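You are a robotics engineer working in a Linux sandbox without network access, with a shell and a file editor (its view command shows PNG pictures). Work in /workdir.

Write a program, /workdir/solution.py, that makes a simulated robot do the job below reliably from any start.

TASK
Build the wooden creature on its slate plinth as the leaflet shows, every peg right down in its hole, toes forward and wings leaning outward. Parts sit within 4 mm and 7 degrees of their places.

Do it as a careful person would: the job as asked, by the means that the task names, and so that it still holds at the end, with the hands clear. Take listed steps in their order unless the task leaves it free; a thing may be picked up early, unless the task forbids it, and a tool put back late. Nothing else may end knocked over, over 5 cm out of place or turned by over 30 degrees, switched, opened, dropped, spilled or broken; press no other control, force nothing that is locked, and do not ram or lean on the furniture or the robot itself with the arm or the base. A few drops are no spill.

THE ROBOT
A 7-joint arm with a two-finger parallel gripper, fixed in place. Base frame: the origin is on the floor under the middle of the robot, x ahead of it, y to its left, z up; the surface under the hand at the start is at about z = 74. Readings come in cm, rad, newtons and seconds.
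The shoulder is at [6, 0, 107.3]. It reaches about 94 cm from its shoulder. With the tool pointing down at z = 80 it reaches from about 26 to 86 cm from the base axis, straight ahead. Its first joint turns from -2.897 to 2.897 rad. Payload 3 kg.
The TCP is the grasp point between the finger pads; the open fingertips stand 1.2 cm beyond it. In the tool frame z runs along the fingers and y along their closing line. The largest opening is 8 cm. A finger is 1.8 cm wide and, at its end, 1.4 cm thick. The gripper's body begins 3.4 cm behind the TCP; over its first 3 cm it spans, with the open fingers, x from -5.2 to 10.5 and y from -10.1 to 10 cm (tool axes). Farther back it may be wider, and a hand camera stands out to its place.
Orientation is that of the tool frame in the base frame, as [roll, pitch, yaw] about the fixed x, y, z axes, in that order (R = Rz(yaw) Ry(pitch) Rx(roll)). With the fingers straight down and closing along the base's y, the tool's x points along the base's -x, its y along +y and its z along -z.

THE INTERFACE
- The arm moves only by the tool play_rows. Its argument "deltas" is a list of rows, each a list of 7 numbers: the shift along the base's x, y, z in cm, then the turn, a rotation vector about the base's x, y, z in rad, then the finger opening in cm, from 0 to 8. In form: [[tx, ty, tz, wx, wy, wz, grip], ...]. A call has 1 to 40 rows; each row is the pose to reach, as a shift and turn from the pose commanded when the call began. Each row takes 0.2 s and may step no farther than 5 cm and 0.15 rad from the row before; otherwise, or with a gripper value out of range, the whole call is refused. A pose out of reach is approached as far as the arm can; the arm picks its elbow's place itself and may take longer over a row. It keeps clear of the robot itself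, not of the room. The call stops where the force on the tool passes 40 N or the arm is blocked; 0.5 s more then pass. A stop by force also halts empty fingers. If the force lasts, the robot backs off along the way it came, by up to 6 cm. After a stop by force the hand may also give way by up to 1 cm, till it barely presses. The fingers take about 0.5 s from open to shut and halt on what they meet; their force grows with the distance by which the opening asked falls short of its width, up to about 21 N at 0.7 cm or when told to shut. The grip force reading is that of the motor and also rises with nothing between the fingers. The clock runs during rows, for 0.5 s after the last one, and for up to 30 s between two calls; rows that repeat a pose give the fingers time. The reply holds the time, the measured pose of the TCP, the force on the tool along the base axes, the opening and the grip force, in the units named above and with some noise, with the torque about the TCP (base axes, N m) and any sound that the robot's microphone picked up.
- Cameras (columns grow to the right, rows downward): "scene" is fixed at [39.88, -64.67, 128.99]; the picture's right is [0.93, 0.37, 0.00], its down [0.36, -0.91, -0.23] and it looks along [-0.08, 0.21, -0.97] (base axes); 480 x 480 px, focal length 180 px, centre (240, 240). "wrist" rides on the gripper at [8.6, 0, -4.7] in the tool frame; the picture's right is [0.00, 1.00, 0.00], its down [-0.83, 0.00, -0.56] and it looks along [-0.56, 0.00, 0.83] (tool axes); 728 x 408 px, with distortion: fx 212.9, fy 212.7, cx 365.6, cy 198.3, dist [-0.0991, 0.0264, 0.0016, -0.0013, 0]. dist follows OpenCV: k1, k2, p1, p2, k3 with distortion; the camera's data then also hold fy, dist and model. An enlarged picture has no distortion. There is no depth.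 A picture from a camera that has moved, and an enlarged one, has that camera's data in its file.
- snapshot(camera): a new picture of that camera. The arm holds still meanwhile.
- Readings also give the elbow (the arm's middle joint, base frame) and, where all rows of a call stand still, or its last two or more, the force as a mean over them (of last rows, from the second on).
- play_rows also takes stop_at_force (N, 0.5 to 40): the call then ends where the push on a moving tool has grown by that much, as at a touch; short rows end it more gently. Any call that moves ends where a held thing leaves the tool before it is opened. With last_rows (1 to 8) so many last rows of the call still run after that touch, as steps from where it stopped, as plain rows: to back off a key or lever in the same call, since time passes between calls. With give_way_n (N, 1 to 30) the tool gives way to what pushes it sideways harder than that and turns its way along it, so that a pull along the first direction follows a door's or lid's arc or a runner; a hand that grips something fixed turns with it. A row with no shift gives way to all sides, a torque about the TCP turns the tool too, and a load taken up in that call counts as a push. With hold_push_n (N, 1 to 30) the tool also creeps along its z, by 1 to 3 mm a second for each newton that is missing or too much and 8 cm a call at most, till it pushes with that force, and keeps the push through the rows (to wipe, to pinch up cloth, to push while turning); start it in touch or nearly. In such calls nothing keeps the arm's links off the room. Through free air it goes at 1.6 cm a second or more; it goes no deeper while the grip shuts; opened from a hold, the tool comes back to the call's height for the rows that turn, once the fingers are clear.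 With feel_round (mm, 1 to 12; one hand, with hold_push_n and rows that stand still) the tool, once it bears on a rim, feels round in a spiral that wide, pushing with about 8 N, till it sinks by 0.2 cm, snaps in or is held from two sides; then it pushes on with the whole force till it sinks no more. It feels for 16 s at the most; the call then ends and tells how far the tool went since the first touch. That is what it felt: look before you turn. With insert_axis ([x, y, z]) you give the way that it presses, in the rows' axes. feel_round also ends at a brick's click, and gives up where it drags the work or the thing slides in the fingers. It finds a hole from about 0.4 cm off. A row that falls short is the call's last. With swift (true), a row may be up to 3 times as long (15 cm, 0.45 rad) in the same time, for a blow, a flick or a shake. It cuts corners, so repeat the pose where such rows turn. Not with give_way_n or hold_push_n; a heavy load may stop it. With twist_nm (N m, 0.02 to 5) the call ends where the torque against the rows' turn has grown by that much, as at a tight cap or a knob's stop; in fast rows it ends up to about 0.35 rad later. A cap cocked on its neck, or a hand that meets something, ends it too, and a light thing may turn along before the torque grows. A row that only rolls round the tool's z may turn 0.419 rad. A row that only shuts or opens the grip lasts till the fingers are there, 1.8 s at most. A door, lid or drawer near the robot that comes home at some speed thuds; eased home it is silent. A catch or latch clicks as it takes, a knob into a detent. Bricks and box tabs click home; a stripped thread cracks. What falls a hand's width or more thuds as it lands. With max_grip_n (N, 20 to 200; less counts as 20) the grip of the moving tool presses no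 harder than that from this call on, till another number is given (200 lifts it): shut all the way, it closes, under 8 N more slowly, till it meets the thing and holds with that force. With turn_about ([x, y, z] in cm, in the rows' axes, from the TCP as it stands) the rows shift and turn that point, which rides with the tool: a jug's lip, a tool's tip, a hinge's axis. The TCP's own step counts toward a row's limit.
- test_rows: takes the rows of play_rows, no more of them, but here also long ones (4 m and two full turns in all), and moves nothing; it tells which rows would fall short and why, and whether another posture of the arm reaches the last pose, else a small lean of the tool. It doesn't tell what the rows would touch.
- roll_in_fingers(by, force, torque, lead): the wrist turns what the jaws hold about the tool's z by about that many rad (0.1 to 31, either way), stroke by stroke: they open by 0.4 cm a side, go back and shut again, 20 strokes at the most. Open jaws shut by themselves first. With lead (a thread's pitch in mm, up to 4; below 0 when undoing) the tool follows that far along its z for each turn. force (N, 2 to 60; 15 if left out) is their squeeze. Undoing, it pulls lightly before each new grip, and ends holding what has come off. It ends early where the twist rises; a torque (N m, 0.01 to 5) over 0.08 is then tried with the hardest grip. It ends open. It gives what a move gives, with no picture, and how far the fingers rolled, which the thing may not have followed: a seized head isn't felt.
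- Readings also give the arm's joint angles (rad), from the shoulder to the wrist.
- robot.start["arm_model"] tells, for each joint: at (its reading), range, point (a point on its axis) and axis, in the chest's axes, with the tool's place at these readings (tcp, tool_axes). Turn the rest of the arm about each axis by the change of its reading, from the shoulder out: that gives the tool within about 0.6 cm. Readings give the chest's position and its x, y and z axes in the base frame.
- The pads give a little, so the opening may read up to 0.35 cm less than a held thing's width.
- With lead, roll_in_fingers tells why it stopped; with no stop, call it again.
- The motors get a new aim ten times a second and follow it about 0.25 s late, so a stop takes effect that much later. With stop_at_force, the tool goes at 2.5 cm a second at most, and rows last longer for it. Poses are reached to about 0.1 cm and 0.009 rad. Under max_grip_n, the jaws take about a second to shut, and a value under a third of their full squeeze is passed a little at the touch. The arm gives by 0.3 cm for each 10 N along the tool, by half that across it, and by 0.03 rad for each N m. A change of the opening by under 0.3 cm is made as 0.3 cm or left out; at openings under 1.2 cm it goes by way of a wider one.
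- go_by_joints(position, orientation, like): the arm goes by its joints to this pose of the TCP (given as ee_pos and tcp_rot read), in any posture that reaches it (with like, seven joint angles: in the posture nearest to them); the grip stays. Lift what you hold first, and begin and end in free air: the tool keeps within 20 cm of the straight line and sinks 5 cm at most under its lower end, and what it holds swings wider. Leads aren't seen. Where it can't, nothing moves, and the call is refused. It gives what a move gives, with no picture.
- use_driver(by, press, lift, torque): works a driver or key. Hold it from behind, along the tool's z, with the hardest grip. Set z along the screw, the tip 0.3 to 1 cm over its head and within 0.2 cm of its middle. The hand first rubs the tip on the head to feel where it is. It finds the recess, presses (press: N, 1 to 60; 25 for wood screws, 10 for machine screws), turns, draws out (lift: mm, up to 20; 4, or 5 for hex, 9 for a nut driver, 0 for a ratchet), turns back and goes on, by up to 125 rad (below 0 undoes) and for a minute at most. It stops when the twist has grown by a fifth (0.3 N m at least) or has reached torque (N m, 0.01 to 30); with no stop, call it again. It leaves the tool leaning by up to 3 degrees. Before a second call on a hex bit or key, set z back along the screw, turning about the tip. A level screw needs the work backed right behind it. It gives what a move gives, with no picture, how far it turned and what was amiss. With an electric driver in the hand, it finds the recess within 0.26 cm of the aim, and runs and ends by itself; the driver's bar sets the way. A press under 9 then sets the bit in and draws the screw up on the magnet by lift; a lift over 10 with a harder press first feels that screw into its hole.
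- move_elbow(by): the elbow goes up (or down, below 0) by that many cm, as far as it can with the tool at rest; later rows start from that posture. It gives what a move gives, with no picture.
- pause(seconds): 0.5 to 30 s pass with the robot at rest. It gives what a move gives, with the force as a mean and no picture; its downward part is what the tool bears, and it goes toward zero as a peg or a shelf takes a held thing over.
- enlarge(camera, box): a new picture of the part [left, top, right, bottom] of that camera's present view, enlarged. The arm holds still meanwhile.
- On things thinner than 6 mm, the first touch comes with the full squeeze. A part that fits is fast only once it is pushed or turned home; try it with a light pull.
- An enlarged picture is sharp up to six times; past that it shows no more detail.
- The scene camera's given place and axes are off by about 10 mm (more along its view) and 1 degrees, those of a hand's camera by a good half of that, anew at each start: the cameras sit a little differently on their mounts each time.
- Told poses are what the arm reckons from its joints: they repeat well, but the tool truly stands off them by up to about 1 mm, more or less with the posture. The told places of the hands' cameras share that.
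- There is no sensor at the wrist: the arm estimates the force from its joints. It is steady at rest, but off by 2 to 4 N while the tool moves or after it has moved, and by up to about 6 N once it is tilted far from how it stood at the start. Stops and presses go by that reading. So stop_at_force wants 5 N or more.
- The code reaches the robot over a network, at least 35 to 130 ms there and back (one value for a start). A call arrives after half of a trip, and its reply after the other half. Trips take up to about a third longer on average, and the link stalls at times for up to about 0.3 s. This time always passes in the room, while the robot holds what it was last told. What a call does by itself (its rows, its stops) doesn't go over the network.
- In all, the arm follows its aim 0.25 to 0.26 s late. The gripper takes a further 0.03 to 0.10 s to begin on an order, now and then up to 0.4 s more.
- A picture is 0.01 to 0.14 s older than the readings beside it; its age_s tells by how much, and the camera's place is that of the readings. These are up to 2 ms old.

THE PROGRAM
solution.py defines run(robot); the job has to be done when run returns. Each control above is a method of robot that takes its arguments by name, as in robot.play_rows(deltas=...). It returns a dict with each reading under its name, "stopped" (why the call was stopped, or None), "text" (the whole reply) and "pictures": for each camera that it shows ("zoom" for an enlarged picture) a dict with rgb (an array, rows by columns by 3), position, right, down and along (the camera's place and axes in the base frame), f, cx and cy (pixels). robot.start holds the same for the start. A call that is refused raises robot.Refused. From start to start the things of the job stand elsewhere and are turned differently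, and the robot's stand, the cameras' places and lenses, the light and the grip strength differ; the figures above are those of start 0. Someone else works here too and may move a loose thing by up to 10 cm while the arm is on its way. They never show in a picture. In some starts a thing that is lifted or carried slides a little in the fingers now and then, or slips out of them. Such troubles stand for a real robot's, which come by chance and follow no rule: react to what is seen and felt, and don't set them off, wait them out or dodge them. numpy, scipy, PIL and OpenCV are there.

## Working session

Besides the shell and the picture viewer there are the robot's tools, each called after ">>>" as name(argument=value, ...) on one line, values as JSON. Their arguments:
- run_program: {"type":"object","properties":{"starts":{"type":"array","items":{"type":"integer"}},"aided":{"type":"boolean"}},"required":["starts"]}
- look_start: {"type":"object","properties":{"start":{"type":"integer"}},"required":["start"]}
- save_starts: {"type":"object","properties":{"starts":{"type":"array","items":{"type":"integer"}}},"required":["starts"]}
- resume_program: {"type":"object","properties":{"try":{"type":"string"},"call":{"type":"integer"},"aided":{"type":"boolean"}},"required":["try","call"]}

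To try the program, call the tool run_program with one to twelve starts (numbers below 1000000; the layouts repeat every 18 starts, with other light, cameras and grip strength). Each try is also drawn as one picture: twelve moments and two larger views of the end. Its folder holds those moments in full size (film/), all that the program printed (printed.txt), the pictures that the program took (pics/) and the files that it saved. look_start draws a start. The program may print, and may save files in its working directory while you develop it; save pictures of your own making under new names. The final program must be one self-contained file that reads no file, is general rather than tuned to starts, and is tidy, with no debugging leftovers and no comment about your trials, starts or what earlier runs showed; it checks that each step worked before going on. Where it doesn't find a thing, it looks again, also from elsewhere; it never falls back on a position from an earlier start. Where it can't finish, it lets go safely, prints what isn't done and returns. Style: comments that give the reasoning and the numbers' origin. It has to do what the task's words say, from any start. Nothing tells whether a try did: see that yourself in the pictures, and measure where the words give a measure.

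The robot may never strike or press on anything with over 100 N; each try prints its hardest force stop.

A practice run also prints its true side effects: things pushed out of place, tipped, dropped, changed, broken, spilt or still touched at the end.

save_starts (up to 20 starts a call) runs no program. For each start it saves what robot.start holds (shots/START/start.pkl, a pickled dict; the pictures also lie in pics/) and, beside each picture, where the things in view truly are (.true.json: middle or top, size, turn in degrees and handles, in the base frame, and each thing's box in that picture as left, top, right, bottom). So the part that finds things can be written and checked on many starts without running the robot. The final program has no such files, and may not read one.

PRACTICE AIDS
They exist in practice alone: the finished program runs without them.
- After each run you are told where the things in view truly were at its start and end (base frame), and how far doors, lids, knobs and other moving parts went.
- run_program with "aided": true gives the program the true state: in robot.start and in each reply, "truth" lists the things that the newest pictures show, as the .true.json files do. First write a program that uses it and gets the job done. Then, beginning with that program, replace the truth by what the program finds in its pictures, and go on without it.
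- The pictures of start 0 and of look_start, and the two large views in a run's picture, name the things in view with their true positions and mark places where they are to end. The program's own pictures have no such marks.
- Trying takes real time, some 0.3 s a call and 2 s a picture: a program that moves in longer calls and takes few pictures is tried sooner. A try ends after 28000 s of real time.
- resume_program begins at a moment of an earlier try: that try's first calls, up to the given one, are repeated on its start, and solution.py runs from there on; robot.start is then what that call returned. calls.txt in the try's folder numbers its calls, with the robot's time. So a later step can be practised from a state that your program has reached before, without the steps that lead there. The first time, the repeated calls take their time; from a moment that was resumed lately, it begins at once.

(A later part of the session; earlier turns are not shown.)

```bash
cd /workdir && wc -l dev/src/*.py && ls dev runs
```

```text
   256 dev/src/10_geometry.py
   183 dev/src/20_models.py
   373 dev/src/30_vision.py
   262 dev/src/40_planning.py
   238 dev/src/50_arm.py
   202 dev/src/60_workshop.py
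    92 dev/src/70_routes.py
   152 dev/src/80_handling.py
   152 dev/src/90_run.py
  1910 total
dev:
b1.py
b2.py
base.py
build.sh
cal0.py
cal1.py
calls.py
colours.py
fb.py
fit_Hf1.pkl
fit_Hf2.pkl
fit_Hh1.pkl
fit_Hh2.pkl
fit_Hhorn1.pkl
fit_Hhorn2.pkl
fit_Hneck.pkl
fit_Horange.pkl
fit_Hred.pkl
fit_Htail.pkl
fit_Hw1.pkl
fit_Hw2.pkl
fit_body.pkl
fit_fleg.pkl
fit_head.pkl
fit_hleg.pkl
fit_horn.pkl
fit_neck.pkl
fit_neck2.pkl
fit_orange.pkl
fit_red.pkl
fit_ruff.pkl
fit_tail.pkl
fit_wing.pkl
he3.npy
ik1.py
ik2.py
ik3.py
ikdata.pkl
lay_0.pkl
lay_1.pkl
lay_2.pkl
lay_3.pkl
lay_4.pkl
layouts.pkl
lg.sh
lib.py
m1.py
mk.py
mont.py
params0.py
pt1.py
recorder.py
rect.py
resume.py
rt.py
rt2.py
scene0.png
scene1.png
sf2.py
sf3.py
sf4.py
sf5.py
sf6.py
shapefit.py
sheet.py
src
sv.py
sv2.py
t.png
truths.py
truths.txt
truths2.py
why.py
wrist0.png
wrist1.png

runs:
002_start1
003_start0
004_start3
005_start3
006_start3
008_start3
009_start3
010_start3
011_start3
012_start0
012_start1
012_start10
012_start3
013_start3
014_start3
015_start0
015_start2
015_start3
015_start4
```

```bash
cd /workdir/dev/src && cat 00*.py 10*.py 20*.py
```

```text
"""Builds the wooden creature on its slate plinth, in the order of the leaflet.

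Every part has a measured model. The wrist camera is calibrated on the plinth, the parts are
found by colour and their models are fitted to the pictures' edges. For each part a grasp is
chosen that is clear of everything both where it lies and where it goes; if there is none, the
part is first stood in its holder on the parts board or laid down anew. Its place in the fingers
is measured before it is set in, and its seat is checked afterwards.

Units: cm, rad, N. Poses are 4 x 4 matrices. A part's own frame has x toward the creature's nose,
y to its left and z up, and its origin is where the part bears on the one below it.
"""
import functools
import itertools
import sys

import cv2
import numpy as np
from scipy.ndimage import grey_dilation
from scipy.optimize import least_squares
from scipy.spatial import ConvexHull
from scipy.spatial.transform import Rotation

EX, EY, EZ = np.eye(3)


class Trouble(Exception):
    """A step did not work; the caller may try it another way."""


# ---------------------------------------------------------------------------- geometry

def unit(v):
    v = np.asarray(v, float)
    return v / np.maximum(np.linalg.norm(v, axis=-1, keepdims=True), 1e-12)


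def turn(vector):
    return cv2.Rodrigues(np.asarray(vector, float))[0]


def turn_vector(R):
    return Rotation.from_matrix(R).as_rotvec()


def turn_onto(a, b):
    """The shortest turn that takes direction a onto direction b."""
    axis = np.cross(a, b)
    if np.linalg.norm(axis) < 1e-9:
        axis = np.cross(a, np.eye(3)[np.argmin(np.abs(a))])
    return turn(unit(axis) * np.arccos(np.clip(np.dot(unit(a), unit(b)), -1, 1)))


def level(azimuth):
    return np.array([np.cos(azimuth), np.sin(azimuth), 0])


def pose(p=(0, 0, 0), R=np.eye(3)):
    T = np.eye(4)
    T[:3, :3], T[:3, 3] = R, p
    return T


def inverse(T):
    return pose(-T[:3, :3].T @ T[:3, 3], T[:3, :3].T)


def carry(T, points):
    return np.asarray(points) @ T[:3, :3].T + T[:3, 3]


def shifted(T, by):
    return pose(T[:3, 3] + by, T[:3, :3])


def turned_about(T, R, centre):
    return pose(centre + R @ (T[:3, 3] - centre), R @ T[:3, :3])


def heading(T):
    return np.arctan2(T[1, 0], T[0, 0])


def between(A, B, t):
    R = turn(t * turn_vector(B[:3, :3] @ A[:3, :3].T)) @ A[:3, :3]
    return pose(A[:3, 3] + t * (B[:3, 3] - A[:3, 3]), R)


def apart(A, B):
    """Distance and angle between two poses."""
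    cosine = ((A[:3, :3] * B[:3, :3]).sum() - 1) / 2
    return np.linalg.norm(A[:3, 3] - B[:3, 3]), np.arccos(np.clip(cosine, -1, 1))


def convex_pieces(outline):
    """Cuts a counter-clockwise polygon into convex ones; gives lists of its corner numbers."""
    def left(a, b, c):
        (ux, uy), (vx, vy) = outline[b] - outline[a], outline[c] - outline[a]
        return ux * vy - uy * vx

    def split(ring):
        n = len(ring)
        hollow = [k for k in range(n) if left(ring[k - 1], ring[k], ring[(k + 1) % n]) < -1e-9]
        if not hollow:
            return [ring]
        ring = ring[hollow[0]:] + ring[:hollow[0]]
        a = ring[0]
        for k in sorted(range(2, n - 1), key=lambda k: np.linalg.norm(outline[ring[k]] - outline[a])):
            b = ring[k]
            inward = left(a, ring[1], b) > 0 or left(ring[-1], a, b) > 0
            crossed = any(left(a, b, c) * left(a, b, d) < 0 and left(c, d, a) * left(c, d, b) < 0
                          for c, d in zip(ring, ring[1:] + [a]))
            if inward and not crossed:
                return split(ring[:k + 1]) + split(ring[k:] + [a])
        return [ring]
    return split(list(range(len(outline))))


def rectangle(length, width, z, x=0.0, y=0.0):
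    return np.array([[x + sx * length / 2, y + sy * width / 2, z]
                     for sx, sy in ((1, -1), (1, 1), (-1, 1), (-1, -1))])


def circle(radius, z, x=0.0, y=0.0, n=20):
    a = np.arange(n) * 2 * np.pi / n
    return np.c_[x + radius * np.cos(a), y + radius * np.sin(a), np.full(n, z)]


def section(x, half, low, high, bevel=None):
    """A cross-section at x: a rectangle, or an octagon with its corners cut by bevel = (across, up)."""
    side = [(half, low), (half, high)]
    if bevel:
        side = [(half - bevel[0], low), (half, low + bevel[1]), (half, high - bevel[1]), (half - bevel[0], high)]
    return np.array([(x, y, z) for y, z in side] + [(x, -y, z) for y, z in side[::-1]])


def thinned(points, step):
    return points[np.unique(np.round(points / step), axis=0, return_index=True)[1]]


class Shape:
    """A rigid thing: convex pieces (to draw it and to hide things) and the edges that show.

    An edge is an OUTLINE, seen where one of its two faces is turned away from the camera, a RIM,
    where a face meets a dark hole, or a SEAM, where a peg leaves the painted wood.
    """
    OUTLINE, RIM, SEAM = range(3)

    def __init__(self, name, colour):
        self.name, self.colour, self.pieces, self.edges, self.peg_length = name, colour, [], [], 0.0

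    def _edge(self, a, b, n1, n2, kind, colour, rounding=0.0):
        self.edges.append((a, b, n1, n2, kind, colour or self.colour, rounding))

    def loft(self, rings, colour=None, rounding=0.0, pieces=None):
        """A solid through rings of corresponding corners, each counter-clockwise about the way on."""
        rings = np.asarray(rings, float)
        ahead = np.roll(rings, -1, 1)
        sides = unit(np.cross(ahead[1:] - rings[:-1], rings[1:] - ahead[:-1]))
        caps = unit(np.cross(rings, ahead).sum(1))
        faces = np.concatenate([-caps[:1, None] + 0 * sides[:1], sides, caps[-1:, None] + 0 * sides[:1]])
        for i, k in np.ndindex(rings.shape[:2]):
            self._edge(rings[i, k], ahead[i, k], faces[i, k], faces[i + 1, k], self.OUTLINE, colour, rounding)
            if i:
                self._edge(rings[i - 1, k], rings[i, k], faces[i, k - 1], faces[i, k], self.OUTLINE, colour, rounding)
        for corners in pieces or [slice(None)]:
            self.pieces.append((rings[:, corners].reshape(-1, 3), colour or self.colour))
        return self

    def box(self, xs, ys, zs, colour=None):
        return self.loft([rectangle(np.ptp(xs), np.ptp(ys), z, np.mean(xs), np.mean(ys)) for z in zs], colour)

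    def plate(self, outline, thickness, colour=None, lean=0.0):
        """A counter-clockwise (x, z) outline sawn from a board; lean is its shift in y per cm of height."""
        outline = np.asarray(outline, float)
        x, z = outline.T
        rings = [np.c_[x, side * thickness / 2 + lean * z, z] for side in (1, -1)]
        return self.loft(rings, colour, 0.08, convex_pieces(outline))

    def peg(self, length, width, root, tip, x=0.0):
        """A square peg from height root to height tip; its end is chamfered by 0.18 over 0.25 cm."""
        rings = [rectangle(length, width, root, x), rectangle(length, width, tip - np.sign(tip - root) * 0.25, x),
                 rectangle(length - 0.36, width - 0.36, tip, x)]
        self.loft(rings if tip > root else rings[::-1], "peg")
        for a, b in zip(rings[0], np.roll(rings[0], -1, 0)):
            self._edge(a, b, unit(np.cross(b - a, EZ)), np.sign(root - tip) * EZ, self.SEAM, "peg")
        return self

    def hole(self, ring):
        for a, b in zip(ring, np.roll(ring, -1, 0)):
            self._edge(a, b, EZ, unit(np.cross(EZ, b - a)), self.RIM, None)
        return self

    def done(self, step=0.15, pale=None):
        """Samples the edges and works out the pieces' planes. pale(x, z) tells where teal gives way to cream."""
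        a, b, n1, n2, kind, colour, rounding = map(np.array, zip(*self.edges))
        counts = np.ceil(np.linalg.norm(b - a, axis=1) / step).astype(int)
        k = np.repeat(np.arange(len(a)), counts)
        t = np.concatenate([(np.arange(n) + 0.5) / n for n in counts])[:, None]
        at, colour = a[k] + t * (b - a)[k], colour[k]
        if pale:
            colour = np.where(pale(at[:, 0], at[:, 2]) & (colour == "teal"), "any", colour)
        self.samples = dict(at=at, along=unit(b - a)[k], n1=n1[k], n2=n2[k], kind=kind[k], colour=colour,
                            rounding=rounding[k])
        self.hulls = [ConvexHull(p) for p, _ in self.pieces]
        self.planes = [np.unique(h.equations.round(5), axis=0) for h in self.hulls]
        self.corners = np.vstack([p for p, _ in self.pieces])
        self.patches = self.pieces
        self.middle = (self.corners.min(0) + self.corners.max(0)) / 2
        self.radius = np.linalg.norm(self.corners - self.middle, axis=1).max()
        cones = np.array([[*h.points[k], h.points.mean(0)] for h in self.hulls for k in h.simplices])
        self.centre_of_mass = np.average(cones.mean(1), 0, np.abs(np.linalg.det(cones[:, :3] - cones[:, 3:])))
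        return self

    @functools.lru_cache(maxsize=None)
    def skin(self, step):
        """Points on the surface, about a step apart."""
        points = []
        for hull in self.hulls:
            for corners in hull.points[hull.simplices]:
                n = int(1.5 * np.linalg.norm(corners - np.roll(corners, 1, 0), axis=1).max() / step) + 1
                i, j = np.triu_indices(n + 1)
                points.append(np.c_[i, j - i, n - j] / n @ corners)
        return np.vstack([self.corners, thinned(np.vstack(points), step)])

    def resting(self, down):
        """The way down once the shape is laid on a flat top with about that side down."""
        planes = ConvexHull(self.corners).equations
        height = -(planes[:, :3] @ self.centre_of_mass + planes[:, 3])
        for _ in range(4):      # it topples from facet to facet of its hull, toward the one below its weight
            down = planes[np.argmax(planes[:, :3] @ down / height), :3]
        return down

    def hides(self, eye, points, slack=0.03):
        """Which points are hidden from the eye by this shape (all in its own frame)."""
        hidden = np.zeros(len(points), bool)
        for planes in self.planes:
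            d0 = points @ planes[:, :3].T + planes[:, 3] + slack
            d1 = planes[:, :3] @ eye + planes[:, 3] + slack
            t = d0 / np.where(np.abs(d0 - d1) < 1e-9, 1e-9, d0 - d1)
            enter = np.where(d0 > 0, np.where(d1 > 0, 2, t), 0).max(1)
            leave = np.where((d0 <= 0) & (d1 > 0), t, 1).min(1)
            hidden |= enter < leave
        return hidden


class Thing:
    """A shape and where it is. into is the thing that its peg stands in; takes are a holder's parts."""

    def __init__(self, shape, T, into=None, takes=()):
        self.shape, self.T, self.into, self.takes, self.seat = shape, T, into, takes, None

    @property
    def middle(self):
        return carry(self.T, self.shape.middle)


# ---------------------------------------------------------------------------- the kit, as measured in close-ups

TABLE, MAT, PLINTH_HEIGHT = 74.0, 74.6, 2.6
PLAY = 0.08                     # a hole is so much wider than its peg
LEAN = 0.286                    # a wing leans outward by 16 degrees from its peg


def part(shape, rests, pinches, peg_length=0.0, pale=None):
    """Adds how a part may lie (ways down, the steady ones first) and where it may be pinched.

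    A pinch is a point, the closing line through it and a cost: 0 for broad parallel faces.
    """
    shape.done(pale=pale)
    shape.peg_length, shape.pinches = peg_length, pinches
    shape.steady = 4 if shape.name in ("body", "head") else 2
    settled = [shape.resting(down) for down in rests]
    shape.rests = [s if s @ down > 0.7 else down for s, down in zip(settled, rests)]
    return shape


def raised(degrees):
    """The x axis, raised toward z."""
    return turn(-np.radians(degrees) * EY) @ EX


def wing(name, side):
    shape = Shape(name, "purple").plate(
        [(-1.26, 0), (1.28, 0), (1.4, 1.89), (0.91, 4.36), (-0.09, 6.5), (-2.3, 7.7), (-5.32, 7.88), (-4.29, 6.4),
         (-4.67, 5.04), (-3.28, 4.7), (-3.18, 3.23), (-1.89, 2.8), (-1.29, 1.28)], 0.6, lean=side * LEAN)
    normal = unit(EY - side * LEAN * EZ)
    return part(shape.peg(1.8, 0.6, 0, -1.8), (EY, -EY),
                [((x, side * LEAN * z, z), line, cost) for x, z, line, cost in (
                    (-0.2, 4.2, normal, 0), (-1.0, 5.6, normal, 0), (0, 0.9, EX, 0.6), (-1.1, 3.9, raised(7), 0.8))], 1.8)


def crest(name, colour, outline, peg):
    height = outline[4][1]
    return part(Shape(name, colour).plate(outline, 0.68).peg(peg, 0.68, 0, -1.8), (EY, -EY),
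                [((-0.1, 0, 0.42 * height), EY, 0), ((-0.05, 0, 0.25 * height), raised(6), 1)], 1.8)


def ruff_ring(z):
    """Twelve lobes, each traced by four corners."""
    return circle(1, z, n=48) * np.c_[np.tile([[2.61], [2.52], [2.3], [2.52]], (12, 2)), np.ones(48)]


def body():
    shape = Shape("body", "teal").loft([section(*s, bevel=(0.5, 0.69)) for s in (
        (-6.89, 2.35, 1.74, 3.24), (-6.53, 2.56, 0.92, 4.15), (-5.68, 2.78, 0.21, 5), (-4.08, 2.8, 0, 5),
        (5.76, 2.8, 0, 5), (6.38, 2.6, 0.43, 4.42), (6.89, 2.5, 1.37, 3.73))])
    for length, width, x, y in ((1.4, 1.2, 4.35, 0), (1.8, 0.6, 1.45, 1.6), (1.8, 0.6, 1.45, -1.6),
                                (1.4, 0.7, -0.56, 0), (0.9, 0.7, -2.71, 0), (1.2, 1.0, -4.65, 0)):
        shape.hole(rectangle(length + PLAY, width + PLAY, 5, x, y))
    return part(shape, (-EZ, EZ, EY, -EY), [((0.1, 0, 3.3), EY, 0), ((0.1, 0, 1.7), EY, 0.3), ((0.1, 1.3, 2.5), EZ, 0.5),
                                            ((0.1, -1.3, 2.5), EZ, 0.5)],
                1.1, lambda x, z: (x > 6) & (z < 4) | (z < 1.2) & (x > -4))


def head():
    shape = Shape("head", "teal").loft([section(x - HEAD_HOLE, *s) for x, *s in (
        (-3.39, 1.19, 0.7, 2.63), (-2.79, 1.9, 0, 3.4), (-0.12, 1.9, 0, 3.4), (2.91, 1.19, 0.21, 2.01),
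        (3.39, 0.89, 0.6, 1.51))], rounding=0.08)
    for y in (-1.05, 1.05):
        shape.hole(circle(0.44, 3.4, HORN_X, y))
    return part(shape, (-EZ, EZ, EY, -EY, -EX),
                [((-1.1 - HEAD_HOLE, 0, 1.9), EY, 0), ((-1.1 - HEAD_HOLE, 0, 1.7), EZ, 0.3),
                 ((-HEAD_HOLE, 0, 1.1), EX, 1)], 1.2, lambda x, z: (x + HEAD_HOLE > -0.3) & (z < 0.9))


HEAD_HOLE = -1.45               # the hole under the head, from the head's middle
HORN_X = -1.81 - HEAD_HOLE
BODY_X = 0.0                    # the body's middle over the plinth's

FRONT_LEG = part(
    Shape("front leg", "teal").plate([(-1, 0), (1.6, 0), (1.4, 0.7), (0.6, 1), (0.5, 2), (0.92, 3.4), (1, 4.6),
                                      (-1.38, 4.6), (-1.4, 3.8), (-1, 2.4), (-1.1, 1)], 1.4)
    .peg(1, 1, 0, -1.2).peg(1, 1, 4.6, 5.7, -0.2), (EY, -EY, -EZ, EZ, EX, -EX),
    [((-0.2, 0, 4.1), raised(-2), 0.1), ((-0.2, 0, 3.9), EY, 0), ((-0.2, 0, 5.1), EX, 0.5), ((-0.2, 0, 5.1), EY, 0.5)],
    1.2, lambda x, z: (x > 0.3) & (z < 0.65))
HIND_LEG = part(
    Shape("hind leg", "teal").plate([(-1.2, 0), (2.15, 0), (1.9, 0.73), (0.4, 0.93), (0.3, 1.7), (1.4, 2.73),
                                     (1.8, 3.8), (1.6, 4.6), (-2, 4.6), (-2.3, 3.65), (-2.1, 2.6), (-1.33, 1.62),
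                                     (-1.4, 0.8)], 1.4)
    .peg(1.6, 1, 0, -1.2).peg(1.6, 1, 4.6, 5.7, -0.2), (EY, -EY, -EZ, EZ, EX, -EX),
    [((-0.25, 0, 3.65), raised(13), 0.4), ((-0.27, 0, 3.7), raised(-18), 0.4), ((-0.2, 0, 3.8), EY, 0),
     ((-0.2, 0, 5.1), EX, 0.3), ((-0.2, 0, 5.1), EY, 0.2)], 1.2, lambda x, z: (x > 0.7) & (z < 0.65))
NECK = part(
    Shape("neck", "teal").loft([rectangle(2.6, 2.43, 0), rectangle(2.64, 2.5, 1.55, 0.85),
                                rectangle(2.25, 2.15, 3.2, 1.58)], rounding=0.15)
    .peg(1.4, 1.2, 0, -1.8).peg(1, 1, 3.2, 5.2, 1.6), (EY, -EY, -EZ, EZ, EX, -EX),
    [((1.6, 0, 4.1), EX, 0), ((1.6, 0, 4.1), EY, 0.2), ((0.8, 0, 1.3), EY, 0.4), ((0.85, 0, 1.5), raised(-29), 0.6)],
    1.8, lambda x, z: x - 0.43 * z > 0.6)
# The neck's cream front takes up a third of it, too much to be passed over when its colours are drawn.
NECK.patches = NECK.pieces[1:] + [(np.vstack([rectangle(1.95, 2.43, 0, -0.32), rectangle(1.9, 2.5, 1.55, 0.45),
                                              rectangle(1.6, 2.15, 3.2, 1.25)]), "teal"),
                                  (np.vstack([rectangle(0.65, 2.43, 0, 0.98), rectangle(0.75, 2.5, 1.55, 1.8),
                                              rectangle(0.65, 2.15, 3.2, 2.38)]), "pale")]
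TAIL = part(
    Shape("tail", "teal").plate([(-1.3, 0), (0.83, 0), (0.23, 1.21), (-1.66, 1.56), (-2.83, 2.19), (-3.32, 3.3),
                                 (-4.6, 3.0), (-4.06, 1.51), (-2.74, 0.36)], 1.2)
    .plate([(-4.6, 3.2), (-3.35, 3.25), (-2.1, 4.96), (-3.06, 5.15), (-2.65, 6.99), (-3.79, 6.35), (-4.51, 8.05),
            (-4.99, 6.33), (-6.13, 7.05), (-5.57, 5.19), (-6.63, 5.32), (-5.64, 3.58)], 1.2, "orange")
    .peg(1.2, 1, 0, -1.8), (EY, -EY),
    [((-0.5, 0, 0.8), EY, 0), ((-1.8, 0, 1.0), EY, 0.2), ((-3.7, 0, 2.5), raised(22), 1)], 1.8)
RED_CREST = crest("red crest", "red", [(-0.98, 0), (0.98, 0), (0.8, 1.33), (0.04, 2.48), (-0.86, 3.18), (-1.17, 1.38)], 1.4)
ORANGE_CREST = crest("orange crest", "orange",
                     [(-0.73, 0), (0.73, 0), (0.66, 0.92), (0.06, 1.73), (-0.61, 2.2), (-0.81, 1.06)], 0.9)
LEFT_WING, RIGHT_WING = wing("left wing", 1), wing("right wing", -1)
HORN = part(
    Shape("horn", "cream").loft([circle(r, z) for r, z in ((0.73, 0), (0.73, 1.2), (0.43, 2.55), (0.15, 3.5))])
    .loft([circle(r, z) for r, z in ((0.11, -1.3), (0.4, -0.9), (0.4, 0))]), (-EY,), [((0, 0, 0.6), EX, 0)], 1.3)
RUFF = part(Shape("ruff", "yellow").loft([ruff_ring(0), ruff_ring(0.8)]).hole(rectangle(1.06, 1.06, 0.8)), (-EZ,),
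            [((0, 0, 0.4), EY, 0), ((0, 0, 0.4), EX, 0)], 2.0)
BODY, HEAD = body(), head()

PLINTH = Shape("plinth", "any").box((-8.5, 8.5), (-4.8, 4.8), (-PLINTH_HEIGHT, 0))
for hole_length, hole_x, hole_y in ((1, 4, 1.5), (1, 4, -1.5), (1.6, -3.4, 1.5), (1.6, -3.4, -1.5)):
    PLINTH.hole(rectangle(hole_length + PLAY, 1 + PLAY, 0, hole_x, hole_y))
PLINTH.done()

# The leaflet's steps. A seat is a part, what bears it, and its place on that.
STEPS = [
    [(FRONT_LEG, PLINTH, (4, 1.5, 0)), (FRONT_LEG, PLINTH, (4, -1.5, 0))],
    [(HIND_LEG, PLINTH, (-3.4, 1.5, 0)), (HIND_LEG, PLINTH, (-3.4, -1.5, 0))],
    [(BODY, PLINTH, (BODY_X, 0, 4.6))],
    [(RED_CREST, BODY, (-0.56, 0, 5))],
    [(ORANGE_CREST, BODY, (-2.71, 0, 5))],
    [(TAIL, BODY, (-4.65, 0, 5))],
    [(NECK, BODY, (4.35, 0, 5))],
    [(LEFT_WING, BODY, (1.45, 1.6, 5)), (RIGHT_WING, BODY, (1.45, -1.6, 5))],
    [(RUFF, NECK, (1.6, 0, 3.2))],
    [(HEAD, NECK, (1.6, 0, 4.0))],
    [(HORN, HEAD, (HORN_X, 1.05, 3.4)), (HORN, HEAD, (HORN_X, -1.05, 3.4))],
]
KIT = [seat[0] for step in STEPS for seat in step]


def holder(length, width, height, round_hole=False):
    """A block on the board whose top, like a seat, is at its origin."""
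    shape = Shape("holder", "holder").box((-length / 2, length / 2), (-width / 2, width / 2), (-height, 0))
    shape.hole(circle(0.44, 0) if round_hole else rectangle(length - 1.5, width - 1.1, 0))
    return shape.done()


def board_fittings(board):
    """The holders of the parts board. Its frame is on the mat, under the middle of the plinth's place."""
    return [Thing(holder(*size), board @ pose((x, y, size[2])), None, takes) for takes, size, places in (
        ((FRONT_LEG,), (2.57, 2.18, 1.2), ((14.5, -6.5), (22, -6.5))),
        ((HIND_LEG,), (3.17, 2.18, 1.2), ((-15, -6.5), (-23.5, -6.5))),
        ((LEFT_WING, RIGHT_WING), (3.38, 1.77, 1.8), ((-27, -16.5), (29.5, -16.5))),
        ((HORN,), (1.97, 1.97, 1.3, True), ((32.5, 2.5), (30.5, -6.5))),
        ((NECK,), (2.98, 2.38, 1.8), ((16, -16.5),)),
        ((TAIL,), (2.77, 2.18, 1.8), ((-13, -16.5),)),
        ((RED_CREST,), (2.97, 1.88, 1.8), ((-32, -6.5),)),
        ((ORANGE_CREST,), (2.47, 1.88, 1.8), ((-32.5, 2.5),)),
        ((RUFF,), (2.6, 2.6, 0.9), ((25.5, 2.5),))) for x, y in places]


BOARD_X, BOARD_Y = (-38, 38), (-22.5, 7.5)
BOARD = (Shape("board", "grey").box(BOARD_X, BOARD_Y, (TABLE - MAT, 0))
         .box((-37.9, -36.7), (-13.5, -1.5), (0, 1.8), "holder").box((36.7, 37.9), (-13.5, -1.5), (0, 1.8), "holder")
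         .done(1.0))
# The leaflet leans against the wall behind the board. Beyond the board's ends stand other things.
SURROUNDINGS = (Shape("surroundings", "any")
                .loft([rectangle(44, 40, -0.6, 4.7, -45), rectangle(44, 21, 26.5, 4.7, -54.5)])
                .box((-90, 90), (-70, -46), (-0.6, 90)).box((-90, -44.5), (-14, 12), (-0.6, 4.5))
                .box((-90, -37), (-46, -27.5), (-0.6, 3)).box((48, 90), (-46, -20), (-0.6, 12)).done(10.0))

# The gripper in the tool frame; a finger's y starts at its pad's face.
PAD_X, PAD_Z = 0.9, (-0.5, 1.2)
FINGER = (Shape("finger", "any").box((-PAD_X, PAD_X), (0, 1.4), PAD_Z)
          .loft([rectangle(2.1, 0.9, -2.1, 0, 1.95), rectangle(1.8, 0.6, -0.5, 0, 1.1)])
          .box((-1.05, 1.05), (1.2, 2.4), (-3.4, -2.1)).done(1.0))
HAND = (Shape("hand", "any").box((-2, 2), (-10.1, 10.1), (-10.8, -3.4)).box((-5.2, -2), (-1.5, 1.5), (-8.1, -4.3))
        .box((7.1, 10.5), (-1.3, 1.3), (-8.1, -4.8)).box((2, 7.7), (-1.3, 1.3), (-10, -6))
        .box((-7.3, 7.3), (-7.3, 7.3), (-16, -11)).done(5.0))
PALM = Shape("palm", "any").box((-2, 2), (-10.1, 10.1), (-10.8, -3.4)).done(5.0)


def finger_poses(opening):
    return pose((0, opening / 2, 0)), pose((0, -opening / 2, 0), turn(np.pi * EZ))

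cat: '00*.py': No such file or directory
```

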